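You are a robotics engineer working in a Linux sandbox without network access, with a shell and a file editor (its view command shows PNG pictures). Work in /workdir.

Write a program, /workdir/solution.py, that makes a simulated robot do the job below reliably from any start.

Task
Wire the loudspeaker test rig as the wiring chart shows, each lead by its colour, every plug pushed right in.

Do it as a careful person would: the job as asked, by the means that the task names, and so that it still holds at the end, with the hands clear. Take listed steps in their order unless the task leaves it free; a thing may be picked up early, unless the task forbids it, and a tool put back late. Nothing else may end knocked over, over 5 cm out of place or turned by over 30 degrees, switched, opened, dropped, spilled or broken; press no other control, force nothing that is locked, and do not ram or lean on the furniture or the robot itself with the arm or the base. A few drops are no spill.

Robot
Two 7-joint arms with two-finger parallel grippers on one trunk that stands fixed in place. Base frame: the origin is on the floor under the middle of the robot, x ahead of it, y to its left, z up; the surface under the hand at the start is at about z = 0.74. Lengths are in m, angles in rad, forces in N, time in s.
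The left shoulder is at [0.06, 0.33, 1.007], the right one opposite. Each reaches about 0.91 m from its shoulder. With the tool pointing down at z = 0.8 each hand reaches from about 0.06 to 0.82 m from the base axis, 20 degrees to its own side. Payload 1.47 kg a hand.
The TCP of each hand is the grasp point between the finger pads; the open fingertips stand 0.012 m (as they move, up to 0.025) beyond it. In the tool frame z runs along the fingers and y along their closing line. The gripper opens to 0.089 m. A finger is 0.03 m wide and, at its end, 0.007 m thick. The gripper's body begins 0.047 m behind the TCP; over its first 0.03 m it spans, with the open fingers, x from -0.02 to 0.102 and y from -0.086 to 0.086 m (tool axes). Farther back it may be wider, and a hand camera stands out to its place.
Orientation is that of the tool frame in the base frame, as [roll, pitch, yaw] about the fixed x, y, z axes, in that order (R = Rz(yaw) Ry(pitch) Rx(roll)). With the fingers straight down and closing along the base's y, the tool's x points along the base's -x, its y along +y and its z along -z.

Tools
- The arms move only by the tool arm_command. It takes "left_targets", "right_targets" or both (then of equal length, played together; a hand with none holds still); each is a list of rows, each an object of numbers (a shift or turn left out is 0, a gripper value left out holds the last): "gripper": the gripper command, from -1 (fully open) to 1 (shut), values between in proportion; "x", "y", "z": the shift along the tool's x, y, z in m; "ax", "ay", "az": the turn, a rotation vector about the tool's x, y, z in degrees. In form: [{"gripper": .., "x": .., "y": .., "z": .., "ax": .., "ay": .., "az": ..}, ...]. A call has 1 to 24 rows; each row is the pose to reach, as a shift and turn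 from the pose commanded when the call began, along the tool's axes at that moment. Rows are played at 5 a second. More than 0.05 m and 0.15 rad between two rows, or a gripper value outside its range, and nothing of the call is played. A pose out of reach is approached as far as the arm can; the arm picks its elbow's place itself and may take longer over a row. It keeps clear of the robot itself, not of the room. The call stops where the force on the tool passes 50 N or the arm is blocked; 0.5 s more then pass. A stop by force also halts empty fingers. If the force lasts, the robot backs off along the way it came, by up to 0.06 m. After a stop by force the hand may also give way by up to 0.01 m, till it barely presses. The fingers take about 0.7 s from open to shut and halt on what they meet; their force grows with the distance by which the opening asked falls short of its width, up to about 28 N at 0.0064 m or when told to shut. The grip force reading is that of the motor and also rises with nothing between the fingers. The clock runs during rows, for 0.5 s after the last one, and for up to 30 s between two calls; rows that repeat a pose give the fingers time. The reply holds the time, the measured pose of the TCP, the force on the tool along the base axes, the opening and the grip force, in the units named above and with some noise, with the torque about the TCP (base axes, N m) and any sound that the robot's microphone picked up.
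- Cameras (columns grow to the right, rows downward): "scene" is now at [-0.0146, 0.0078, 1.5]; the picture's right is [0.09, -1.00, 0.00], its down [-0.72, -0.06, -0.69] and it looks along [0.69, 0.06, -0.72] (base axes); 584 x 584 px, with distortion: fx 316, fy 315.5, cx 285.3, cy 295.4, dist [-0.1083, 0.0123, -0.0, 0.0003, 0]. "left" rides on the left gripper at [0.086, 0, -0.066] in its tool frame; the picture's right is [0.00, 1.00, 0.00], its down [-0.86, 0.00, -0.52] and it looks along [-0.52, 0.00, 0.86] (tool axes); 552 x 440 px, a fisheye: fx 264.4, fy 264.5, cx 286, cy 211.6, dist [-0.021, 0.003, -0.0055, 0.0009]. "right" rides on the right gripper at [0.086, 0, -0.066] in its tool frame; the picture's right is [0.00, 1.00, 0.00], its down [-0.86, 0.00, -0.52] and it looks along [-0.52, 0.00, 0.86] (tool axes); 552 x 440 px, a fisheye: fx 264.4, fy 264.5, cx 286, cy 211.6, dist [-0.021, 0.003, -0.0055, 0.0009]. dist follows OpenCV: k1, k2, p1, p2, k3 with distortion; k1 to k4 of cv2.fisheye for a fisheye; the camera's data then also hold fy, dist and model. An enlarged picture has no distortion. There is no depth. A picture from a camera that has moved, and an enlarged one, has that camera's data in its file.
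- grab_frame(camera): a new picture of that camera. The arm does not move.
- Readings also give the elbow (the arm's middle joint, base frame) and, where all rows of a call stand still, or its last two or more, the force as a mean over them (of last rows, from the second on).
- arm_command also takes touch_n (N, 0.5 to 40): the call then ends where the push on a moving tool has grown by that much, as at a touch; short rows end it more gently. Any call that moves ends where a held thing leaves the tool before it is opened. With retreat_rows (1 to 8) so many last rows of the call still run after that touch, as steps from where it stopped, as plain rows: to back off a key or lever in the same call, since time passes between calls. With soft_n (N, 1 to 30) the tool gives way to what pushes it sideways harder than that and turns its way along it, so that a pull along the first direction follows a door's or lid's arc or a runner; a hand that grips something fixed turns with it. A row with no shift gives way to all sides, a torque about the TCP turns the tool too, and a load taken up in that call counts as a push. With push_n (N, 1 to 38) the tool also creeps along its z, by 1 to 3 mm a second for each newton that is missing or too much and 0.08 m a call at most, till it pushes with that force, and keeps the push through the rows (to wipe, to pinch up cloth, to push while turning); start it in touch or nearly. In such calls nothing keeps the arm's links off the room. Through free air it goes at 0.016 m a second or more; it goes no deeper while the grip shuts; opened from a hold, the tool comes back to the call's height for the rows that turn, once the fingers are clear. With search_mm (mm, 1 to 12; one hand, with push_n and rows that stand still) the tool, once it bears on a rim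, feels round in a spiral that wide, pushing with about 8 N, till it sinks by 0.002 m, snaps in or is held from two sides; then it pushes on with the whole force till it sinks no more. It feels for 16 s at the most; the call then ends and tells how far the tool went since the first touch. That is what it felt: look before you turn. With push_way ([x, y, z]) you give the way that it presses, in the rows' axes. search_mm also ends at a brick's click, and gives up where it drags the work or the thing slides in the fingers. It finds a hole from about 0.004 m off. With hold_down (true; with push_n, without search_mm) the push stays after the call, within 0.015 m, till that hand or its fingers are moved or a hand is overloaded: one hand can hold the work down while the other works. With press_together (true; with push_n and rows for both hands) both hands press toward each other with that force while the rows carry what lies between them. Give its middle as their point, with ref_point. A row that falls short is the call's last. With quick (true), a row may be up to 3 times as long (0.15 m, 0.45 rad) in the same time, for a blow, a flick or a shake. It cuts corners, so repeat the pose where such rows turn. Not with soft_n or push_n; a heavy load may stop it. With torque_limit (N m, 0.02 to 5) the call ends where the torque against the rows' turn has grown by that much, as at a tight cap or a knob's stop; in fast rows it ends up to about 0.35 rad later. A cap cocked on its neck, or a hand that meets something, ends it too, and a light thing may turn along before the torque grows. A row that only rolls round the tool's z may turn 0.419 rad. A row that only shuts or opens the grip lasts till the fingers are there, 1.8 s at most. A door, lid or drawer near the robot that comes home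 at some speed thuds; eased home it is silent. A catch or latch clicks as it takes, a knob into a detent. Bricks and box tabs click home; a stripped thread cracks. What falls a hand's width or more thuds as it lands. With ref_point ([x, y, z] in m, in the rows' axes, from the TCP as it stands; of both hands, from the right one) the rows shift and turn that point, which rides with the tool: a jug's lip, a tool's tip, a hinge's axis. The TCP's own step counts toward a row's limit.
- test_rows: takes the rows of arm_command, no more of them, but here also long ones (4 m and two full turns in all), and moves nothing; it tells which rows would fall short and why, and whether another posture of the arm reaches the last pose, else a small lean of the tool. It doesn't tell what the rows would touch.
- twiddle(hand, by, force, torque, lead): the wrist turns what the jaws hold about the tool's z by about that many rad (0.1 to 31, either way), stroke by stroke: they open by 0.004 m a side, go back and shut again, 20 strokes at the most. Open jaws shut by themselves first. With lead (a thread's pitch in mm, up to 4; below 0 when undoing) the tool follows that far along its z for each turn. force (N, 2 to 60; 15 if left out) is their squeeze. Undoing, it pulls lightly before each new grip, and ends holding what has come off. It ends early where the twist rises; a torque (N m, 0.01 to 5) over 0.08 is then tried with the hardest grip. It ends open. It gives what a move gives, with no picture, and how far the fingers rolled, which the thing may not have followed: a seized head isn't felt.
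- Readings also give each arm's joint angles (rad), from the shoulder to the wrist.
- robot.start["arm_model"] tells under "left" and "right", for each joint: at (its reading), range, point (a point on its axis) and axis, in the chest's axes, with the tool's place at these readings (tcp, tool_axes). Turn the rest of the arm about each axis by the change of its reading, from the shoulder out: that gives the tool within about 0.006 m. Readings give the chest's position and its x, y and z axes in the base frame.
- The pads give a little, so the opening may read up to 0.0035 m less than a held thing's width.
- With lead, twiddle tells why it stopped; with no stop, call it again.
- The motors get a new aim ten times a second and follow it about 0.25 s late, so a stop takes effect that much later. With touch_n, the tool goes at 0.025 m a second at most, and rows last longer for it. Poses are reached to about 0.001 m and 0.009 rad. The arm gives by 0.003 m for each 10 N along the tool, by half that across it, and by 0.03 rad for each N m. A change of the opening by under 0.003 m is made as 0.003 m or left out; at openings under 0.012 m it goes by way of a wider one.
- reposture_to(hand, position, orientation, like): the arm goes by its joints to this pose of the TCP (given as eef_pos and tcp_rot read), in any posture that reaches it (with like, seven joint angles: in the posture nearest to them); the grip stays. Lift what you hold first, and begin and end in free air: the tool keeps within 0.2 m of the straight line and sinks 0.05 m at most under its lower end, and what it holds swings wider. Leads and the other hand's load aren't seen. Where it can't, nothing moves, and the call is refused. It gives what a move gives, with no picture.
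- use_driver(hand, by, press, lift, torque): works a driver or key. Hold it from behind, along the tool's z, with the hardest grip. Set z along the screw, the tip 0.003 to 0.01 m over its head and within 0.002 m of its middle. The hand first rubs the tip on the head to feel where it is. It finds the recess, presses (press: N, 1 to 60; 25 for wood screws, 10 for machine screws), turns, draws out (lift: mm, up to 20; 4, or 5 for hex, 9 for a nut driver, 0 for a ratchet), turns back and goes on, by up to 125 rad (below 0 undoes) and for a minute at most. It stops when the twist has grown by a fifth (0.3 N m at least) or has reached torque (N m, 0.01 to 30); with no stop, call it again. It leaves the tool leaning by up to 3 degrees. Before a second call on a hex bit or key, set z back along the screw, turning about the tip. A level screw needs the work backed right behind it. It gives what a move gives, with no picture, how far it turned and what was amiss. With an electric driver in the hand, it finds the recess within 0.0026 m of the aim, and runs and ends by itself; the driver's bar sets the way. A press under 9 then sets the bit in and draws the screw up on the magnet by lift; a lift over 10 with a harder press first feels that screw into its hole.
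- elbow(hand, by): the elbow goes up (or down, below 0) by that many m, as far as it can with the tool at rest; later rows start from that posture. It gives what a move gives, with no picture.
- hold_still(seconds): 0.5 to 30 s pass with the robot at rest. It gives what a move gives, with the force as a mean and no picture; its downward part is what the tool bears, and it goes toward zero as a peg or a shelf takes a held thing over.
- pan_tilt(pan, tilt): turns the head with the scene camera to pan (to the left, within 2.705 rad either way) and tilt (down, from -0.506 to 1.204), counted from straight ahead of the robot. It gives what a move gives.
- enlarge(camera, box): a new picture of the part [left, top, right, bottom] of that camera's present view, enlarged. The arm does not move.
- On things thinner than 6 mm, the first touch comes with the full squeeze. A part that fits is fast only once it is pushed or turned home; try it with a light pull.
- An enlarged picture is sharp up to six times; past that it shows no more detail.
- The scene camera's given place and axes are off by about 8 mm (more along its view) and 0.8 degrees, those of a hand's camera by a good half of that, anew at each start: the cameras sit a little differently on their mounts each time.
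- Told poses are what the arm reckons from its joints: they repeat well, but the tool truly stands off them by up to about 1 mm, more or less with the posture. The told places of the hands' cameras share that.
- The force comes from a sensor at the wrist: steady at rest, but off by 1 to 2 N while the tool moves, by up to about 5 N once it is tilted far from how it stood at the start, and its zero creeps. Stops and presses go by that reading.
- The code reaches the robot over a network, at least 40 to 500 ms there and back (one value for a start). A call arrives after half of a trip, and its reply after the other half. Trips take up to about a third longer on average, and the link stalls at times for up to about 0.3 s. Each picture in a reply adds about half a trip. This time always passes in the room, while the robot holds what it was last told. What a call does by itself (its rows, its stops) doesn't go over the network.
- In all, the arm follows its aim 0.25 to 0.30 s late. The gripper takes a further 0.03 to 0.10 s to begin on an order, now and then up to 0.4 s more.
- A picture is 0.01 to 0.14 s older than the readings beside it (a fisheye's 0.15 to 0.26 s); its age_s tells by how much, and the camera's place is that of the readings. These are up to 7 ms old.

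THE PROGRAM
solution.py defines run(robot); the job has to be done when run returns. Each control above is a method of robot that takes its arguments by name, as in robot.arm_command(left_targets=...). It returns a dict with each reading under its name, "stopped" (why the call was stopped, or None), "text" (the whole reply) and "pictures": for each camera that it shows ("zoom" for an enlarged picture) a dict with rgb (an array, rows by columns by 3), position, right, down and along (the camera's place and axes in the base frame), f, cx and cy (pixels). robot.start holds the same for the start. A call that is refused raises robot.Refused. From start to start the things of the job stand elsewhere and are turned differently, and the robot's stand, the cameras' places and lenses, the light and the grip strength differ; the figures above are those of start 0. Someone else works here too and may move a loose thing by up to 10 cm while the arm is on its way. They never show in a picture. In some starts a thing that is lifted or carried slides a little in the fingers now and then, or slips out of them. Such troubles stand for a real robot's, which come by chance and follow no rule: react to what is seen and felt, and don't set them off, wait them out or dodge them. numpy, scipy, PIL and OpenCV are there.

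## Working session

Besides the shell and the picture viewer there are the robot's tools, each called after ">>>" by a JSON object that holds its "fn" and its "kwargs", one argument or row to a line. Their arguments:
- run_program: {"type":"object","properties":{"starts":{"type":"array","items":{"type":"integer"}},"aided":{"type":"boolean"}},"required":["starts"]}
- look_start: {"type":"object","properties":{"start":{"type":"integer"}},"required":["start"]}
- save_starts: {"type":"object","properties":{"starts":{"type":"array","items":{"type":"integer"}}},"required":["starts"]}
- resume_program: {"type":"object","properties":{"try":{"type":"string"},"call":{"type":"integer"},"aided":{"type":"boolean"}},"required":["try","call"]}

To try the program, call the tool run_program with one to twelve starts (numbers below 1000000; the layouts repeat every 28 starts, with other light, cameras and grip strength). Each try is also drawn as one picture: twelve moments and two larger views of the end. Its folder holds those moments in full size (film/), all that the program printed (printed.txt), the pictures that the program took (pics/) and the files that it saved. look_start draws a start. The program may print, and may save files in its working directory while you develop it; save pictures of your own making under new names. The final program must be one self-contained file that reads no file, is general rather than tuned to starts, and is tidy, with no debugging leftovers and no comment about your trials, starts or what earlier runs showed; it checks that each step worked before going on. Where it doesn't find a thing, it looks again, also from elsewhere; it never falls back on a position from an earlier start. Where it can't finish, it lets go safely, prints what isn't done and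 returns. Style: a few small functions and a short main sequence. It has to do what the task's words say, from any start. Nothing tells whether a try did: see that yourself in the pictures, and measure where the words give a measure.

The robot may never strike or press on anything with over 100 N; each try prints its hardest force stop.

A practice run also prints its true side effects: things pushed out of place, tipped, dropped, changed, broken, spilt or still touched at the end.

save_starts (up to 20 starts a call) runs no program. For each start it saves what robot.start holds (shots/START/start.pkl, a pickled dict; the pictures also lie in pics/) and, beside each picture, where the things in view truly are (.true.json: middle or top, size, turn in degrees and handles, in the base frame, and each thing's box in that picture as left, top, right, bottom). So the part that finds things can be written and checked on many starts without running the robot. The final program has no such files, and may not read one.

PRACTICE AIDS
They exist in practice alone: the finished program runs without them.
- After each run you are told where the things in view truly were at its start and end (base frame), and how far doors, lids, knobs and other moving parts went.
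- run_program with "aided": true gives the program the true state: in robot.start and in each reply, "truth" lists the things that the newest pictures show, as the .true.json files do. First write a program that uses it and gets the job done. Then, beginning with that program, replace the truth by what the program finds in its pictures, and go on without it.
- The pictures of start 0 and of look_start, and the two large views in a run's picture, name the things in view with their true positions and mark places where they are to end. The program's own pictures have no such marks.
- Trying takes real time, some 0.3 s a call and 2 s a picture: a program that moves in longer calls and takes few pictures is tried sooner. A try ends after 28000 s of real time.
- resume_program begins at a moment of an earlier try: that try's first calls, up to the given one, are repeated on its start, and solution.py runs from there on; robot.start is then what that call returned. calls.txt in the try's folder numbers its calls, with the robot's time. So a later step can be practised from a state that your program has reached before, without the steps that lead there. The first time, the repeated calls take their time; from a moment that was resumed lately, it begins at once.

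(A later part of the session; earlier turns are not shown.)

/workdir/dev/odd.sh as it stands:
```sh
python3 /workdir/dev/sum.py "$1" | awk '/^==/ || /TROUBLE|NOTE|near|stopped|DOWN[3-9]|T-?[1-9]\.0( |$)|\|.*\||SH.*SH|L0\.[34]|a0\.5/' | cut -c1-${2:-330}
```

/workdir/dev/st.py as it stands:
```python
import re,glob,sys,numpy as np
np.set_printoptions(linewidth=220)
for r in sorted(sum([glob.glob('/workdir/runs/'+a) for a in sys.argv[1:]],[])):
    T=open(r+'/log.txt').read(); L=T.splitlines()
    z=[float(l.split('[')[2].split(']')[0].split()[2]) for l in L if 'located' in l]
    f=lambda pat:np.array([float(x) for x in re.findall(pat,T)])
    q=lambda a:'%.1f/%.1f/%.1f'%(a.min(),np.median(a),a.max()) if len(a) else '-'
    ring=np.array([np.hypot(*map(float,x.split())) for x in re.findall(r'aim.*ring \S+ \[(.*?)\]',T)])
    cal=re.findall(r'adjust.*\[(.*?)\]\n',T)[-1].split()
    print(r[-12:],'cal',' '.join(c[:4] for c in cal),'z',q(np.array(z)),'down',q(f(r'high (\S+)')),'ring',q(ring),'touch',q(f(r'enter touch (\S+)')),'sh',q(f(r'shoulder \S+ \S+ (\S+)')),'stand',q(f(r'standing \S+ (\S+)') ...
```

>>> {"fn": "run_program", "kwargs": {
  "starts": [252,270,280,298,308,326,272,274,275,260,261,265],
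  "aided": true
}}

```text
start 252: the program ran to its end; ended at 1038 s after 725 calls; force stops 0; side effects: none; picture: runs/086_start252/film.png
truly, at the start (base frame, m): green lead middle [0.629, -0.167, 0.743]; green plug middle [0.494, -0.029, 0.746], turned -138.0 degrees; green plug middle [0.765, -0.304, 0.746], turned 47.0 degrees; white lead middle [0.643, -0.131, 0.743]; white plug middle [0.509, 0.008, 0.746], turned -139.0 degrees; white plug middle [0.778, -0.27, 0.746], turned 46.0 degrees; red lead middle [0.666, -0.108, 0.743]; red plug middle [0.524, 0.035, 0.747], turned -138.0 degrees; red plug middle [0.808, -0.25, 0.747], turned 47.0 degrees; yellow lead middle [0.67, -0.07, 0.743]; yellow plug middle [0.534, 0.067, 0.746], turned 57.0 degrees; yellow plug middle [0.807, -0.206, 0.746], turned 50.0 degrees; blue lead middle [0.758, -0.092, 0.743]; blue plug middle [0.609, 0.043, 0.747], turned -135.0 degrees; blue plug middle [0.908, -0.226, 0.747], turned 50.0 degrees; purple lead middle [0.687, 0.034, 0.743]
truly, at the end (base frame, m): green lead middle [0.437, -0.189, 0.85]; green plug middle [0.387, -0.08, 0.798], turned -79.0 degrees; green plug middle [0.526, -0.22, 0.798], turned -89.0 degrees; white lead middle [0.412, -0.089, 0.899]; white plug middle [0.363, -0.056, 0.798], turned -76.0 degrees; white plug middle [0.433, -0.126, 0.798], turned -73.0 degrees; red lead middle [0.62, -0.376, 0.857]; red plug middle [0.599, -0.292, 0.79], turned 41.0 degrees; red plug middle [0.693, -0.386, 0.79], turned -48.0 degrees; yellow lead middle [0.544, -0.259, 0.867]; yellow plug middle [0.457, -0.15, 0.798], turned -106.0 degrees; yellow plug middle [0.645, -0.338, 0.798], turned 133.0 degrees; blue lead middle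 [0.654, -0.343, 0.843]; blue plug middle [0.575, -0.268, 0.79], turned -106.0 degrees; blue plug middle [0.669, -0.362, 0.79], turned -162.0 degrees; purple lead middle [0.542, -0.25, 0.866]
Not done: no plug is right in at socket 3.

start 270: the program ran to its end; ended at 1056 s after 696 calls; force stops 0; side effects: none; picture: runs/086_start270/film.png
truly, at the start (base frame, m): green lead middle [0.502, -0.246, 0.743]; green plug middle [0.368, -0.107, 0.746], turned -138.0 degrees; green plug middle [0.637, -0.384, 0.746], turned 46.0 degrees; white lead middle [0.521, -0.218, 0.743]; white plug middle [0.385, -0.081, 0.746], turned -138.0 degrees; white plug middle [0.658, -0.354, 0.746], turned 47.0 degrees; red lead middle [0.56, -0.214, 0.743]; red plug middle [0.418, -0.071, 0.747], turned -138.0 degrees; red plug middle [0.702, -0.356, 0.747], turned 47.0 degrees; yellow lead middle [0.548, -0.159, 0.743]; yellow plug middle [0.411, -0.023, 0.746], turned 58.0 degrees; yellow plug middle [0.685, -0.295, 0.746], turned 52.0 degrees; blue lead middle [0.602, -0.172, 0.743]; blue plug middle [0.46, -0.029, 0.747], turned -139.0 degrees; blue plug middle [0.745, -0.313, 0.747], turned 48.0 degrees; purple lead middle [0.606, -0.133, 0.743]
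truly, at the end (base frame, m): green lead middle [0.342, -0.288, 0.87]; green plug middle [0.281, -0.186, 0.798], turned -124.0 degrees; green plug middle [0.421, -0.326, 0.798], turned -40.0 degrees; white lead middle [0.319, -0.209, 0.825]; white plug middle [0.257, -0.162, 0.798], turned -120.0 degrees; white plug middle [0.327, -0.232, 0.798], turned 33.0 degrees; red lead middle [0.515, -0.478, 0.88]; red plug middle [0.493, -0.398, 0.79], turned -120.0 degrees; red plug middle [0.587, -0.492, 0.79], turned 40.0 degrees; yellow lead middle [0.439, -0.362, 0.869]; yellow plug middle [0.351, -0.256, 0.798], turned -119.0 degrees; yellow plug middle [0.539, -0.444, 0.798], turned 102.0 degrees; blue lead middle [0.52, -0.45, 0.889]; blue plug middle [0.469, -0.374, 0.79], turned -122.0 degrees; blue plug middle [0.563, -0.468, 0.79], turned 88.0 degrees; purple lead middle [0.42, -0.344, 0.892]
All plugs are in.

start 280: the program ran to its end; ended at 1062 s after 758 calls; force stops 0; side effects: none; picture: runs/086_start280/film.png
truly, at the start (base frame, m): green lead middle [0.629, -0.167, 0.743]; green plug middle [0.494, -0.029, 0.746], turned -138.0 degrees; green plug middle [0.765, -0.304, 0.746], turned 47.0 degrees; white lead middle [0.643, -0.131, 0.743]; white plug middle [0.509, 0.008, 0.746], turned -139.0 degrees; white plug middle [0.778, -0.27, 0.746], turned 46.0 degrees; red lead middle [0.666, -0.108, 0.743]; red plug middle [0.524, 0.035, 0.747], turned -138.0 degrees; red plug middle [0.808, -0.25, 0.747], turned 47.0 degrees; yellow lead middle [0.67, -0.07, 0.743]; yellow plug middle [0.534, 0.067, 0.746], turned 57.0 degrees; yellow plug middle [0.807, -0.206, 0.746], turned 50.0 degrees; blue lead middle [0.758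, -0.092, 0.743]; blue plug middle [0.609, 0.043, 0.747], turned -135.0 degrees; blue plug middle [0.908, -0.226, 0.747], turned 50.0 degrees; purple lead middle [0.687, 0.034, 0.743]
truly, at the end (base frame, m): green lead middle [0.43, -0.185, 0.844]; green plug middle [0.387, -0.08, 0.798], turned -79.0 degrees; green plug middle [0.526, -0.22, 0.798], turned -100.0 degrees; white lead middle [0.406, -0.122, 0.825]; white plug middle [0.363, -0.056, 0.798], turned -80.0 degrees; white plug middle [0.432, -0.126, 0.798], turned -56.0 degrees; red lead middle [0.622, -0.374, 0.855]; red plug middle [0.599, -0.292, 0.79], turned 45.0 degrees; red plug middle [0.693, -0.386, 0.79], turned -50.0 degrees; yellow lead middle [0.546, -0.258, 0.868]; yellow plug middle [0.457, -0.15, 0.798], turned -107.0 degrees; yellow plug middle [0.645, -0.338, 0.798], turned 128.0 degrees; blue lead middle [0.655, -0.344, 0.845]; blue plug middle [0.575, -0.268, 0.79], turned -105.0 degrees; blue plug middle [0.669, -0.362, 0.79], turned -146.0 degrees; purple lead middle [0.542, -0.25, 0.867]
All plugs are in.

start 298: the program ran to its end; ended at 849 s after 640 calls; force stops 0; side effects: none; picture: runs/086_start298/film.png
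truly, at the start (base frame, m): green lead middle [0.502, -0.246, 0.743]; green plug middle [0.368, -0.107, 0.746], turned -138.0 degrees; green plug middle [0.637, -0.384, 0.746], turned 46.0 degrees; white lead middle [0.521, -0.218, 0.743]; white plug middle [0.385, -0.081, 0.746], turned -138.0 degrees; white plug middle [0.658, -0.354, 0.746], turned 47.0 degrees; red lead middle [0.56, -0.214, 0.743]; red plug middle [0.418, -0.071, 0.747], turned -138.0 degrees; red plug middle [0.702, -0.356, 0.747], turned 47.0 degrees; yellow lead middle [0.548, -0.159, 0.743]; yellow plug middle [0.411, -0.023, 0.746], turned 58.0 degrees; yellow plug middle [0.685, -0.295, 0.746], turned 52.0 degrees; blue lead middle [0.602, -0.172, 0.743]; blue plug middle [0.46, -0.029, 0.747], turned -139.0 degrees; blue plug middle [0.745, -0.313, 0.747], turned 48.0 degrees; purple lead middle [0.606, -0.133, 0.743]
truly, at the end (base frame, m): green lead middle [0.336, -0.292, 0.853]; green plug middle [0.281, -0.186, 0.798], turned -124.0 degrees; green plug middle [0.421, -0.326, 0.798], turned -54.0 degrees; white lead middle [0.326, -0.173, 0.813]; white plug middle [0.257, -0.162, 0.798], turned -119.0 degrees; white plug middle [0.327, -0.232, 0.798], turned -56.0 degrees; red lead middle [0.522, -0.472, 0.89]; red plug middle [0.493, -0.398, 0.79], turned -120.0 degrees; red plug middle [0.587, -0.492, 0.79], turned 57.0 degrees; yellow lead middle [0.438, -0.364, 0.867]; yellow plug middle [0.351, -0.256, 0.798], turned -120.0 degrees; yellow plug middle [0.539, -0.444, 0.798], turned 99.0 degrees; blue lead middle [0.514, -0.448, 0.892]; blue plug middle [0.469, -0.374, 0.79], turned -121.0 degrees; blue plug middle [0.563, -0.468, 0.79], turned 85.0 degrees; purple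 lead middle [0.41, -0.345, 0.893]
All plugs are in.

start 308: the program ran to its end; ended at 1137 s after 660 calls; force stops 0; side effects: none; picture: runs/086_start308/film.png
truly, at the start (base frame, m): green lead middle [0.629, -0.167, 0.743]; green plug middle [0.494, -0.029, 0.746], turned -138.0 degrees; green plug middle [0.765, -0.304, 0.746], turned 47.0 degrees; white lead middle [0.643, -0.131, 0.743]; white plug middle [0.509, 0.008, 0.746], turned -139.0 degrees; white plug middle [0.778, -0.27, 0.746], turned 46.0 degrees; red lead middle [0.666, -0.108, 0.743]; red plug middle [0.524, 0.035, 0.747], turned -138.0 degrees; red plug middle [0.808, -0.25, 0.747], turned 47.0 degrees; yellow lead middle [0.67, -0.07, 0.743]; yellow plug middle [0.534, 0.067, 0.746], turned 57.0 degrees; yellow plug middle [0.807, -0.206, 0.746], turned 50.0 degrees; blue lead middle [0.758, -0.092, 0.743]; blue plug middle [0.609, 0.043, 0.747], turned -135.0 degrees; blue plug middle [0.908, -0.226, 0.747], turned 50.0 degrees; purple lead middle [0.687, 0.034, 0.743]
truly, at the end (base frame, m): green lead middle [0.451, -0.174, 0.861]; green plug middle [0.387, -0.08, 0.798], turned -95.0 degrees; green plug middle [0.526, -0.22, 0.798], turned -93.0 degrees; white lead middle [0.435, -0.063, 0.812]; white plug middle [0.363, -0.056, 0.798], turned -75.0 degrees; white plug middle [0.433, -0.126, 0.798], turned -94.0 degrees; red lead middle [0.619, -0.374, 0.856]; red plug middle [0.599, -0.292, 0.79], turned 44.0 degrees; red plug middle [0.693, -0.386, 0.79], turned -50.0 degrees; yellow lead middle [0.549, -0.255, 0.868]; yellow plug middle [0.457, -0.15, 0.798], turned -110.0 degrees; yellow plug middle [0.645, -0.338, 0.798], turned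 132.0 degrees; blue lead middle [0.655, -0.344, 0.84]; blue plug middle [0.575, -0.268, 0.79], turned -106.0 degrees; blue plug middle [0.669, -0.362, 0.79], turned -144.0 degrees; purple lead middle [0.551, -0.245, 0.865]
All plugs are in.

start 326: the program ran to its end; ended at 1029 s after 638 calls; force stops 0; side effects: none; picture: runs/086_start326/film.png
truly, at the start (base frame, m): green lead middle [0.502, -0.246, 0.743]; green plug middle [0.368, -0.107, 0.746], turned -138.0 degrees; green plug middle [0.637, -0.384, 0.746], turned 46.0 degrees; white lead middle [0.521, -0.218, 0.743]; white plug middle [0.385, -0.081, 0.746], turned -138.0 degrees; white plug middle [0.658, -0.354, 0.746], turned 47.0 degrees; red lead middle [0.56, -0.214, 0.743]; red plug middle [0.418, -0.071, 0.747], turned -138.0 degrees; red plug middle [0.702, -0.356, 0.747], turned 47.0 degrees; yellow lead middle [0.548, -0.159, 0.743]; yellow plug middle [0.411, -0.023, 0.746], turned 58.0 degrees; yellow plug middle [0.685, -0.295, 0.746], turned 52.0 degrees; blue lead middle [0.602, -0.172, 0.743]; blue plug middle [0.46, -0.029, 0.747], turned -139.0 degrees; blue plug middle [0.745, -0.313, 0.747], turned 48.0 degrees; purple lead middle [0.606, -0.133, 0.743]
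truly, at the end (base frame, m): green lead middle [0.344, -0.287, 0.862]; green plug middle [0.281, -0.186, 0.798], turned -122.0 degrees; green plug middle [0.421, -0.326, 0.798], turned -46.0 degrees; white lead middle [0.32, -0.185, 0.813]; white plug middle [0.257, -0.162, 0.798], turned -105.0 degrees; white plug middle [0.327, -0.232, 0.798], turned -40.0 degrees; red lead middle [0.523, -0.472, 0.89]; red plug middle [0.493, -0.398, 0.79], turned -121.0 degrees; red plug middle [0.587, -0.492, 0.79], turned 63.0 degrees; yellow lead middle [0.439, -0.361, 0.869]; yellow plug middle [0.351, -0.256, 0.798], turned -121.0 degrees; yellow plug middle [0.539, -0.444, 0.798], turned 103.0 degrees; blue lead middle [0.52, -0.45, 0.889]; blue plug middle [0.469, -0.374, 0.79], turned -121.0 degrees; blue plug middle [0.563, -0.468, 0.79], turned 87.0 degrees; purple lead middle [0.42, -0.343, 0.893]
All plugs are in.

start 272: the program ran to its end; ended at 1137 s after 667 calls; force stops 0; side effects: none; picture: runs/086_start272/film.png
truly, at the start (base frame, m): green lead middle [0.605, 0.222, 0.743]; green plug middle [0.416, 0.187, 0.748], turned -78.0 degrees; green plug middle [0.796, 0.252, 0.746], turned 98.0 degrees; white lead middle [0.513, 0.248, 0.743]; white plug middle [0.321, 0.242, 0.746], turned -91.0 degrees; white plug middle [0.707, 0.254, 0.746], turned 94.0 degrees; red lead middle [0.547, 0.292, 0.743]; red plug middle [0.346, 0.293, 0.747], turned -93.0 degrees; red plug middle [0.748, 0.291, 0.747], turned 92.0 degrees; yellow lead middle [0.523, 0.325, 0.743]; yellow plug middle [0.33, 0.325, 0.746], turned 102.0 degrees; yellow plug middle [0.716, 0.325, 0.746], turned 95.0 degrees; blue lead middle [0.547, 0.355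, 0.743]; blue plug middle [0.346, 0.355, 0.747], turned -94.0 degrees; blue plug middle [0.748, 0.355, 0.747], turned 93.0 degrees; purple lead middle [0.536, 0.39, 0.743]
truly, at the end (base frame, m): green lead middle [0.425, 0.096, 0.888]; green plug middle [0.33, 0.117, 0.798], turned -68.0 degrees; green plug middle [0.528, 0.117, 0.798], turned 62.0 degrees; white lead middle [0.351, 0.071, 0.875]; white plug middle [0.296, 0.117, 0.798], turned -121.0 degrees; white plug middle [0.395, 0.117, 0.798], turned 101.0 degrees; red lead middle [0.696, 0.079, 0.884]; red plug middle [0.63, 0.117, 0.79], turned -89.0 degrees; red plug middle [0.763, 0.117, 0.79], turned 69.0 degrees; yellow lead middle [0.565, 0.1, 0.866]; yellow plug middle [0.429, 0.117, 0.798], turned -103.0 degrees; yellow plug middle [0.695, 0.117, 0.798], turned 140.0 degrees; blue lead middle [0.685, 0.092, 0.885]; blue plug middle [0.596, 0.117, 0.79], turned -92.0 degrees; blue plug middle [0.729, 0.117, 0.79], turned 117.0 degrees; purple lead middle [0.554, 0.114, 0.847]
All plugs are in.

start 274: the program ran to its end; ended at 1093 s after 695 calls; force stops 0; side effects: none; picture: runs/086_start274/film.png
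truly, at the start (base frame, m): green lead middle [0.562, 0.065, 0.743]; green plug middle [0.373, 0.036, 0.748], turned -74.0 degrees; green plug middle [0.755, 0.064, 0.746], turned 87.0 degrees; white lead middle [0.46, 0.092, 0.743]; white plug middle [0.268, 0.085, 0.746], turned -87.0 degrees; white plug middle [0.653, 0.099, 0.746], turned 94.0 degrees; red lead middle [0.58, 0.151, 0.743]; red plug middle [0.378, 0.148, 0.747], turned -92.0 degrees; red plug middle [0.78, 0.154, 0.747], turned 93.0 degrees; yellow lead middle [0.489, 0.174, 0.743]; yellow plug middle [0.296, 0.174, 0.746], turned 103.0 degrees; yellow plug middle [0.682, 0.174, 0.746], turned 97.0 degrees; blue lead middle [0.547, 0.205, 0.743]; blue plug middle [0.346, 0.205, 0.747], turned -94.0 degrees; blue plug middle [0.748, 0.205, 0.747], turned 93.0 degrees; purple lead middle [0.52, 0.235, 0.743]
truly, at the end (base frame, m): green lead middle [0.457, -0.037, 0.844]; green plug middle [0.33, -0.033, 0.798], turned 81.0 degrees; green plug middle [0.528, -0.033, 0.798], turned 85.0 degrees; white lead middle [0.356, -0.09, 0.855]; white plug middle [0.296, -0.033, 0.798], turned -126.0 degrees; white plug middle [0.395, -0.033, 0.798], turned 85.0 degrees; red lead middle [0.685, -0.083, 0.868]; red plug middle [0.63, -0.033, 0.79], turned -146.0 degrees; red plug middle [0.763, -0.033, 0.79], turned 119.0 degrees; yellow lead middle [0.564, -0.053, 0.86]; yellow plug middle [0.429, -0.033, 0.798], turned -106.0 degrees; yellow plug middle [0.695, -0.033, 0.798], turned 126.0 degrees; blue lead middle [0.679, -0.062, 0.888]; blue plug middle [0.596, -0.033, 0.79], turned -91.0 degrees; blue plug middle [0.729, -0.033, 0.79], turned 114.0 degrees; purple lead middle [0.53, -0.058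, 0.892]
All plugs are in.

start 275: the program ran to its end; ended at 1013 s after 664 calls; force stops 0; side effects: none; picture: runs/086_start275/film.png
truly, at the start (base frame, m): green lead middle [0.529, 0.151, 0.746]; green plug middle [0.34, 0.186, 0.746], turned -97.0 degrees; green plug middle [0.721, 0.144, 0.746], turned 92.0 degrees; white lead middle [0.618, 0.148, 0.744]; white plug middle [0.43, 0.159, 0.746], turned 70.0 degrees; white plug middle [0.807, 0.178, 0.746], turned -84.0 degrees; red lead middle [0.597, 0.248, 0.743]; red plug middle [0.396, 0.235, 0.747], turned -89.0 degrees; red plug middle [0.797, 0.261, 0.747], turned 96.0 degrees; yellow lead middle [0.523, 0.275, 0.743]; yellow plug middle [0.33, 0.275, 0.746], turned 102.0 degrees; yellow plug middle [0.716, 0.275, 0.746], turned 96.0 degrees; blue lead middle [0.547, 0.305, 0.743]; blue plug middle [0.346, 0.305, 0.747], turned -94.0 degrees; blue plug middle [0.748, 0.305, 0.747], turned 93.0 degrees; purple lead middle [0.523, 0.335, 0.743]
truly, at the end (base frame, m): green lead middle [0.426, 0.024, 0.865]; green plug middle [0.33, 0.067, 0.798], turned -167.0 degrees; green plug middle [0.528, 0.067, 0.798], turned 127.0 degrees; white lead middle [0.357, 0.031, 0.886]; white plug middle [0.296, 0.067, 0.798], turned -99.0 degrees; white plug middle [0.395, 0.067, 0.798], turned 119.0 degrees; red lead middle [0.699, 0.027, 0.881]; red plug middle [0.63, 0.067, 0.79], turned -92.0 degrees; red plug middle [0.763, 0.067, 0.79], turned 79.0 degrees; yellow lead middle [0.565, 0.047, 0.863]; yellow plug middle [0.429, 0.067, 0.798], turned -102.0 degrees; yellow plug middle [0.695, 0.067, 0.798], turned 136.0 degrees; blue lead middle [0.687, 0.04, 0.882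]; blue plug middle [0.596, 0.067, 0.79], turned -92.0 degrees; blue plug middle [0.729, 0.067, 0.79], turned 115.0 degrees; purple lead middle [0.552, 0.064, 0.848]
All plugs are in.

start 260: the program ran to its end; ended at 921 s after 710 calls; force stops 0; side effects: none; picture: runs/086_start260/film.png
truly, at the start (base frame, m): green lead middle [0.473, 0.072, 0.743]; green plug middle [0.28, 0.062, 0.746], turned -90.0 degrees; green plug middle [0.665, 0.083, 0.746], turned 95.0 degrees; white lead middle [0.523, 0.114, 0.743]; white plug middle [0.33, 0.114, 0.746], turned 90.0 degrees; white plug middle [0.716, 0.115, 0.746], turned -91.0 degrees; red lead middle [0.538, 0.148, 0.743]; red plug middle [0.337, 0.15, 0.747], turned -92.0 degrees; red plug middle [0.739, 0.146, 0.747], turned 91.0 degrees; yellow lead middle [0.461, 0.186, 0.744]; yellow plug middle [0.268, 0.192, 0.746], turned 89.0 degrees; yellow plug middle [0.653, 0.173, 0.746], turned -94.0 degrees; blue lead middle [0.553, 0.185, 0.743]; blue plug middle [0.367, 0.12, 0.751], turned -114.0 degrees; blue plug middle [0.751, 0.19, 0.747], turned 89.0 degrees; purple lead middle [0.455, 0.224, 0.743]
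truly, at the end (base frame, m): green lead middle [0.433, -0.069, 0.875]; green plug middle [0.33, -0.033, 0.798], turned -122.0 degrees; green plug middle [0.528, -0.033, 0.798], turned 141.0 degrees; white lead middle [0.356, -0.076, 0.878]; white plug middle [0.296, -0.033, 0.798], turned -119.0 degrees; white plug middle [0.395, -0.033, 0.798], turned 142.0 degrees; red lead middle [0.679, -0.063, 0.886]; red plug middle [0.63, -0.033, 0.79], turned -151.0 degrees; red plug middle [0.763, -0.033, 0.79], turned 101.0 degrees; yellow lead middle [0.567, -0.044, 0.867]; yellow plug middle [0.429, -0.033, 0.798], turned -94.0 degrees; yellow plug middle [0.695, -0.033, 0.798], turned 146.0 degrees; blue lead middle [0.641, -0.065, 0.885]; blue plug middle [0.596, -0.033, 0.79], turned -154.0 degrees; blue plug middle [0.729, -0.033, 0.79], turned 107.0 degrees; purple lead middle [0.555, -0.035, 0.847]
All plugs are in.

start 261: the program ran to its end; ended at 964 s after 669 calls; force stops 0; side effects: none; picture: runs/086_start261/film.png
truly, at the start (base frame, m): green lead middle [0.636, 0.23, 0.744]; green plug middle [0.451, 0.275, 0.746], turned -106.0 degrees; green plug middle [0.828, 0.22, 0.746], turned 89.0 degrees; white lead middle [0.534, 0.235, 0.743]; white plug middle [0.342, 0.223, 0.746], turned -98.0 degrees; red lead middle [0.631, 0.279, 0.743]; red plug middle [0.431, 0.293, 0.747], turned -95.0 degrees; red plug middle [0.832, 0.266, 0.747], turned 88.0 degrees; yellow lead middle [0.573, 0.325, 0.743]; yellow plug middle [0.38, 0.325, 0.746], turned 102.0 degrees; yellow plug middle [0.766, 0.325, 0.746], turned 96.0 degrees; blue lead middle [0.597, 0.355, 0.743]; blue plug middle [0.396, 0.355, 0.747], turned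 -94.0 degrees; blue plug middle [0.798, 0.356, 0.747], turned 93.0 degrees; purple lead middle [0.573, 0.385, 0.743]; purple plug middle [0.38, 0.385, 0.746], turned 102.0 degrees
truly, at the end (base frame, m): green lead middle [0.472, 0.086, 0.881]; green plug middle [0.38, 0.117, 0.798], turned -132.0 degrees; green plug middle [0.578, 0.117, 0.798], turned 85.0 degrees; white lead middle [0.405, 0.078, 0.884]; white plug middle [0.346, 0.117, 0.798], turned -107.0 degrees; white plug middle [0.445, 0.117, 0.798], turned 127.0 degrees; red lead middle [0.739, 0.076, 0.881]; red plug middle [0.68, 0.117, 0.79], turned -75.0 degrees; red plug middle [0.813, 0.117, 0.79], turned 6.0 degrees; yellow lead middle [0.616, 0.107, 0.858]; yellow plug middle [0.479, 0.117, 0.798], turned -101.0 degrees; yellow plug middle [0.745, 0.117, 0.798], turned 108.0 degrees; blue lead middle [0.722, 0.094, 0.893]; blue plug middle [0.646, 0.117, 0.79], turned -91.0 degrees; blue plug middle [0.779, 0.117, 0.79], turned 111.0 degrees; purple lead middle [0.605, 0.115, 0.846]
All plugs are in.

start 265: the program ran to its end; ended at 950 s after 726 calls; force stops 0; side effects: none; picture: runs/086_start265/film.png
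truly, at the start (base frame, m): green lead middle [0.535, 0.125, 0.743]; green plug middle [0.342, 0.136, 0.746], turned -96.0 degrees; green plug middle [0.727, 0.115, 0.746], turned 89.0 degrees; white lead middle [0.523, 0.165, 0.743]; white plug middle [0.33, 0.165, 0.746], turned -93.0 degrees; white plug middle [0.716, 0.166, 0.746], turned 92.0 degrees; red lead middle [0.547, 0.195, 0.743]; red plug middle [0.346, 0.195, 0.747], turned -93.0 degrees; red plug middle [0.748, 0.196, 0.747], turned 92.0 degrees; yellow lead middle [0.523, 0.225, 0.743]; yellow plug middle [0.33, 0.225, 0.746], turned 103.0 degrees; yellow plug middle [0.716, 0.225, 0.746], turned 97.0 degrees; blue lead middle [0.625, 0.29, 0.744]; blue plug middle [0.429, 0.248, 0.747], turned -83.0 degrees; blue plug middle [0.822, 0.323, 0.747], turned 91.0 degrees; purple lead middle [0.523, 0.285, 0.743]
truly, at the end (base frame, m): green lead middle [0.421, -0.018, 0.873]; green plug middle [0.33, 0.017, 0.798], turned -160.0 degrees; green plug middle [0.528, 0.017, 0.798], turned 92.0 degrees; white lead middle [0.356, -0.017, 0.888]; white plug middle [0.296, 0.017, 0.798], turned -105.0 degrees; white plug middle [0.395, 0.017, 0.798], turned 134.0 degrees; red lead middle [0.695, -0.024, 0.88]; red plug middle [0.63, 0.017, 0.79], turned -92.0 degrees; red plug middle [0.763, 0.017, 0.79], turned 68.0 degrees; yellow lead middle [0.564, -0.003, 0.861]; yellow plug middle [0.429, 0.017, 0.798], turned -103.0 degrees; yellow plug middle [0.695, 0.017, 0.798], turned 112.0 degrees; blue lead middle [0.678, -0.001, 0.893]; blue plug middle [0.596, 0.017, 0.79], turned -99.0 degrees; blue plug middle [0.729, 0.017, 0.79], turned 167.0 degrees; purple lead middle [0.524, -0.016, 0.889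]
All plugs are in.
```

```bash
cd /workdir/dev; sh odd.sh '086*' 330; python3 st.py '086*'
```

```text
== 086_start252
#188 white [273 137] s2 REV tow [-56 0 100] L0.68 h32 d0 H210 | a0.64 l12.0 r0.92 e0.6/12.3T SHF1.5/37. S0.6/0.69 T0.0 SHF1.6/34.3 S0.6/0.71 T0.0 SHF1.3/43.9 S0.2/0.69 T0.0 SHF1.1/42.9 S0.8/0.72 T0.0 #264 TROUBLE the white plug is not right in its socket
#274 red [45 177] s8 REV tow [-40 0 0]>[407 177] L0.65 h180 d0 H180 | a0.78 l11.7 r0.9 e3.8/18.7F SHT-0.8/34.3 S1.4/0.64 T0.0 raked 22.0 [0.7 -0.7 2.2] None SHF-1.0/35.4 S0.8/0.65 T0.0
#507 blue [99 245] s7 tow [-120 0 140]>[310 255] L0.64 h183 d-1 H30 | a0.85 l11.8 r0.92 e4.0/18.4F SHT-1.8/34.1 #552(near 0.9 dq 0.01) S0.6/0.75 T0.0
#621 purple [-41 318] s4 roll003 tow [78 -16 0]>[325 225] L0.61 h174 d-1 H30 | a0.78 l12.1 r0.89 e1.3/13.6T SHF1.2/32.1 S0.2/0.59 T SHF-1.2/37.1 S-0.2/0.73 T
== 086_start260
#243 blue [459 223] s10>[196 117] L0.67 h-4 d0 #250(near 0.9 dq 0.0) H15 | a0.79 l12.2 r0.96 e4.9/19.3F SHT2.1/33.6 #293(near 1.4 dq 0.0) S-1.2/0.72 T0.0
#362 white [17 147] s0 tow [-80 80 0]>[243 129] L0.72 h178 d2 H-30 | a0.74 l12.9 r0.91 e3.1/10.5F SHT1.7/32.2 S-0.2/0.68 T0.0 SHF-1.0/36.5 S-1.0/0.7 T0.0
#589 purple [-47 259] s4>[325 225] L0.7 h179 d0 H-15 | a0.77 l13.4 r0.89 e3.0/9.1F SHT1.8/34.1 S-0.2/0.72 T SHF-1.1/38.6 S-0.2/0.74 T
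== 086_start261
== 086_start265
 #2(near 4.1 dq 0.0)
#87 green [-9 151] s1 tow [0 0 100] L0.64 h149 d0 H-30 DOWN11.4 DOWN11.1 DOWN11.0 #105 NOTE something lay in the way beside the green plug 0.0187 #106 TROUBLE something lay in the way beside the green plug pull clear left 0.012 [-15. -30. 0.] [-0
#492 blue [127 228] s7>[436 227] L0.7 h-173 d0 H0 | a0.86 l11.7 r0.91 e4.4/17.4F SHT4.3/32.9 S-0.2/0.73 T0.0 SHF-1.1/35.8 S-0.6/0.77 T0.0
== 086_start270
#185 white [277 137] s2 REV tow [-56 0 100] L0.57 h32 d5 H210 | a0.56 l25.4 r0.94 e-0.8/-0.5F | a0.54 l24.4 r0.33 #213 NOTE the white plug has slipped in the fingers 0.0116 #218 TROUBLE the white plug has slipped in the fingers
#228 white [275 130] s2 REV tow [-20 0 100] L0.71 h11 d6 H210 | a0.61 l15.8 r0.82 e-2.0/-1.9F | a0.59 l15.9 r0.88 e-2.4/5.3F SHT-0.8/35.3 S0.0/0.77 T0.0
== 086_start272
== 086_start274
#244 red [491 187] s11>[235 128] L0.72 h1 d0 H30 | a0.79 l11.9 r0.97 e4.9/19.1F #292 {'stopped': 'stopped in row 2 (left hand): the arm was blocked; the commanded pose is now the me SHT-1.5/32. S-0.6/0.68 T0.0
== 086_start275
== 086_start280
#186 white [257 155] s2 REV tow [-71 0 100] L0.7 h44 d1 H210 | a0.56 l23.5 r0.92 e0.3/0.4F | a0.58 l25.9 r0.74 e-0.5/-0.3F | a0.57 l31.9 r0.29 #228 NOTE sweep | a0.6 l33.2 r0.21 #236 NOTE sweep | a0.6 l42.1 r0.17 #241 NOTE sweep | a0.68 l42.6 r0.37 #247 NOTE sweep | a0.69 l43.0 r0.37 #254 NOTE sweep | a0.66 l41.6 r0.38 #260 NOTE
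#546 blue [99 245] s7 tow [-160 0 80]>[311 255] L0.64 h183 d-1 H30 | a0.84 l11.5 r0.94 e5.9/17.5F SHT-0.7/36.4 #591(near 1.4 dq 0.07) S-0.8/0.73 T0.0
== 086_start298
#184 white [265 163] s2 REV tow [-71 0 100] L0.72 h43 d1 H210 #197(near 0.1 dq 0.42) | a0.67 l12.5 r0.93 e2.7/12.7T SHF-0.6/33.5 S-0.2/0.69 T0.0
== 086_start308
#188 white [259 157] s2 REV tow [-71 0 100] L0.69 h44 d1 H210 #201(near 0.0 dq 0.28) | a0.63 l12.6 r0.93 e1.6/8.9F SHT-0.4/35.1 S-0.2/0.73 T0.0
#406 yellow [381 181] s9 tow [-8 0 100] #407(near 1.0 dq 0.03) L0.7 h48 d0 H45 | a0.77 l12.4 r0.94 e1.7/8.5F SHT-0.6/33.1 S-0.8/0.78 T0.0
#456 blue [97 243] s7 tow [-120 0 140]>[308 254] L0.64 h183 d0 H30 | a0.83 l11.7 r0.97 e3.8/22.8F SHT-0.3/32.9 #499(near 1.1 dq 0.02) S0.2/0.66 T0.0
== 086_start326
086_start252 cal 0.08 0.25 0.65 z 4.5/5.8/7.7 down -2.0/-1.1/0.1 ring 0.3/0.6/2.5 touch -0.8/1.4/4.3 sh -2.1/-0.8/1.6 stand -0.6/0.4/1.4
086_start260 cal 0.07 0.35 0.69 z 4.8/6.0/7.5 down -3.4/-0.8/-0.2 ring 0.1/0.2/0.6 touch 1.5/2.4/5.0 sh -1.3/-0.9/2.1 stand -1.2/-0.2/0.0
086_start261 cal 0.04 0.07 0.14 z 5.1/5.9/7.7 down -3.5/0.2/1.8 ring 0.1/0.3/0.7 touch 2.0/3.0/6.3 sh -1.1/-0.5/-0.4 stand -1.0/-0.3/0.2
086_start265 cal 0.07 0.16 0.21 z 4.9/5.6/7.0 down -3.6/-0.5/11.4 ring 0.1/0.3/0.6 touch 1.3/2.8/6.3 sh -1.2/-1.0/4.3 stand -1.2/-0.6/-0.2
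086_start270 cal 0.05 0.13 0.28 z 4.9/5.9/7.4 down -3.0/-0.6/1.5 ring 0.2/0.3/0.7 touch -2.4/2.5/4.1 sh -0.8/-0.6/-0.2 stand -0.8/-0.2/0.2
086_start272 cal 0.04 0.12 0.34 z 4.3/5.9/7.6 down -2.6/0.4/0.7 ring 0.2/0.5/0.9 touch -0.6/2.8/4.3 sh -0.8/-0.3/-0.2 stand -1.0/-0.4/0.0
086_start274 cal 0.07 0.14 0.23 z 4.8/6.5/8.6 down -2.6/-0.8/0.2 ring 0.1/0.2/0.5 touch 1.9/2.7/6.7 sh -1.5/-1.1/-0.6 stand -1.0/-0.7/0.0
086_start275 cal 0.08 0.21 0.72 z 4.6/5.4/6.8 down -2.9/-0.7/0.9 ring 0.1/0.4/0.6 touch 1.9/2.5/5.0 sh -1.4/-1.1/-0.9 stand -1.0/-0.6/0.0
086_start280 cal 0.07 0.12 0.20 z 5.3/6.0/7.4 down -0.4/-0.3/1.4 ring 0.1/0.6/1.4 touch -0.5/2.3/6.4 sh -1.0/-0.7/-0.6 stand -1.2/-0.4/0.2
086_start298 cal 0.06 0.13 0.20 z 5.0/6.1/7.2 down -3.3/-0.2/1.2 ring 0.1/0.3/0.6 touch 0.2/2.5/4.8 sh -0.8/-0.6/-0.4 stand -1.0/-0.5/0.2
086_start308 cal 0.05 0.10 0.12 z 4.9/6.1/7.2 down -2.7/-0.1/1.5 ring 0.1/0.3/0.7 touch 0.3/3.2/4.8 sh -0.7/-0.3/-0.1 stand -0.8/-0.2/0.4
086_start326 cal 0.03 0.08 0.18 z 5.2/6.3/7.0 down -3.0/-0.3/1.0 ring 0.1/0.2/0.5 touch 1.9/2.9/6.1 sh -0.8/-0.6/0.1 stand -1.0/-0.6/-0.2
```

```bash
cd /workdir/dev; python3 sum.py '086_start280' | sed -n 6,8p | cut -c1-700;  grep -h "   aim" ../runs/086_start280/log.txt | sed -n 4,14p | cut -c1-130; grep -h "   aim" ../runs/086_start270/log.txt | sed -n 4,7p | cut -c1-130;  grep -h "   aim" ../runs/086_start252/log.txt | sed -n 4,5p | cut -c1-130
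```

```text
#186 white [257 155] s2 REV tow [-71 0 100] L0.7 h44 d1 H210 | a0.56 l23.5 r0.92 e0.3/0.4F | a0.58 l25.9 r0.74 e-0.5/-0.3F | a0.57 l31.9 r0.29 #228 NOTE sweep | a0.6 l33.2 r0.21 #236 NOTE sweep | a0.6 l42.1 r0.17 #241 NOTE sweep | a0.68 l42.6 r0.37 #247 NOTE sweep | a0.69 l43.0 r0.37 #254 NOTE sweep | a0.66 l41.6 r0.38 #260 NOTE sweep | a0.66 l42.4 r0.38 #265 NOTE a cord lies over socket 3 0.0115 #270 TROUBLE a cord lies over socket 3
#281 white [253 137] s2 REV tow [0 0 100] L0.7 h0 d1 H210 | a0.66 l11.6 r0.93 e4.6/10.9F SHT-0.7/35.5 S0.2/0.61 T0.0
#333 red [43 179] s8 REV tow [-40 0 0]>[405 177] L0.65 h180 d0 H180 | a0.77 l11.9 r0.93 e1.7/19.1F SHT-0.9/34.4 S-0.6/0.53 T0.0
[310.4 #202 c55]   aim 0.56 [-17.    1.7  30.1] lean 23.5 moved [1.  1.7 3.6] ring 0.92 [ 0.3 -0.7] 0.0119
[322.9 #215 c56]   aim 0.58 [-15.6   0.   30.4] lean 25.9 moved [ 1.4 -1.7  0.3] ring 0.74 [-0.6 -1.3] 0.0119
[335.7 #228 c56]   aim 0.57 [-12.    0.5  30.9] lean 31.9 moved [3.6 0.5 0.6] ring 0.29 None 0.0119
[351.7 #236 c57]   aim 0.6 [-11.5   0.1  31.2] lean 33.2 moved [ 0.5 -0.4  0.2] ring 0.21 None 0.0119
[360.6 #241 c57]   aim 0.6 [-5.  -0.  30.6] lean 42.1 moved [ 6.5 -0.2 -0.6] ring 0.17 None 0.0119
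[368.3 #247 c58]   aim 0.68 [-5.6 -0.3 31.4] lean 42.6 moved [-0.6 -0.3  0.8] ring 0.37 None 0.0119
[376.5 #254 c59]   aim 0.69 [-5.3 -0.8 31.3] lean 43.0 moved [ 0.4 -0.5 -0.1] ring 0.37 None 0.0119
[384.7 #260 c59]   aim 0.66 [-4.9  0.2 30.2] lean 41.6 moved [ 0.4  1.  -1. ] ring 0.38 None 0.0115
[394.8 #265 c60]   aim 0.66 [-3.7 -0.  29.6] lean 42.4 moved [ 1.2 -0.2 -0.7] ring 0.38 None 0.0115
[459.6 #296 c69]   aim 0.66 [-20.    0.4  26.5] lean 11.6 moved [-1.6  0.4 -0. ] ring 0.93 [ 0.6 -0.7] 0.0119
[539.2 #348 c78]   aim 0.77 [-19.8   0.2  25.5] lean 11.9 moved [-0.   0.2 -0.4] ring 0.93 [ 0.5 -0.7] 0.014
[348.0 #201 c54]   aim 0.56 [-17.2   1.7  30.5] lean 25.4 moved [1.  1.7 4.1] ring 0.94 [-0.   0.7] 0.0119
[361.4 #213 c55]   aim 0.54 [-17.7   1.9  30.4] lean 24.4 moved [-0.5  0.2 -0.2] ring 0.33 None 0.0116
[427.6 #244 c63]   aim 0.61 [-14.9   0.   24.4] lean 15.8 moved [3.1 0.  0.2] ring 0.82 [-0.1  0.3] 0.0119
[440.0 #255 c64]   aim 0.59 [-14.8   0.2  24.4] lean 15.9 moved [ 0.1  0.2 -0. ] ring 0.88 [-0.1  0.4] 0.0119
[330.1 #204 c53]   aim 0.64 [-18.7   0.5  26.6] lean 12.0 moved [-0.4  0.5 -0.3] ring 0.92 [2.5 0.1] 0.012
[449.0 #289 c63]   aim 0.78 [-18.8   0.4  23.9] lean 11.7 moved [ 0.9  0.4 -0.7] ring 0.9 [0.6 0.1] 0.014
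```

```bash
cd /workdir/dev; ls; wc -l src/*; cat build.py
```

```text
ba0.py
base.py
build.py
callof.py
cam.py
dd.py
devhead.py
e1.py
e10.py
e11.py
e12.py
e13.py
e14.py
e15.py
e16.py
e17.py
e18.py
e19.py
e2.py
e20.py
e21.py
e22.py
e3.py
e4.py
e5.py
e6.py
e7.py
e8.py
e9.py
ed.py
kin.py
m0.pkl
m1.pkl
mkres.py
mont.py
o.py
o1.txt
o2.txt
o3.txt
o4.txt
odd.sh
old
org.pkl
reach.py
res.py
rigs.pkl
sol.py
src
st.py
sum.py
t1.py
t10.py
t11.py
t12.py
t13.py
t14.py
t15.py
t16.py
t17.py
t18.py
t19.py
t2.py
t20.py
t21.py
t22.py
t23.py
t24.py
t25.py
t26.py
t27.py
t28.py
t29.py
t3.py
t30.py
t31.py
t32.py
t33.py
t34.py
t35.py
t36.py
t37.py
t38.py
t39.py
t4.py
t40.pkl
t40.py
t41.py
t42.py
t43.py
t44.py
t45.py
t5.py
t6.py
t7.py
t8.py
t9.py
t_chart0.py
t_job.py
t_plan.py
t_rig.py
tri.py
tt.sh
x1.py
x_held.py
x_man.py
x_man0.py
x_rake.py
   58 src/00_head.py
  103 src/10_geometry.py
  166 src/20_arm.py
  115 src/30_rig.py
  180 src/40_survey.py
  166 src/50_plugs.py
  223 src/60_choose.py
  331 src/70_work.py
 1342 total
import sys,glob,re
final='final' in sys.argv
parts=[open(f).read() for f in sorted(glob.glob('/workdir/dev/src/*.py'))]
s='\n\n'.join(parts)
if final:
    s=''.join(l for l in s.splitlines(True) if '# DEV' not in l)
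else:
    s=s.replace('\nUP, ',open('/workdir/dev/devhead.py').read()+'\nUP, ',1)
    for a in sys.argv[1:]:
        if a.endswith('.py'): s+='\n\n'+open('/workdir/dev/'+a).read()
open('/workdir/dev/sol.py' if 'lib' in sys.argv else '/workdir/solution.py','w').write(s)
```

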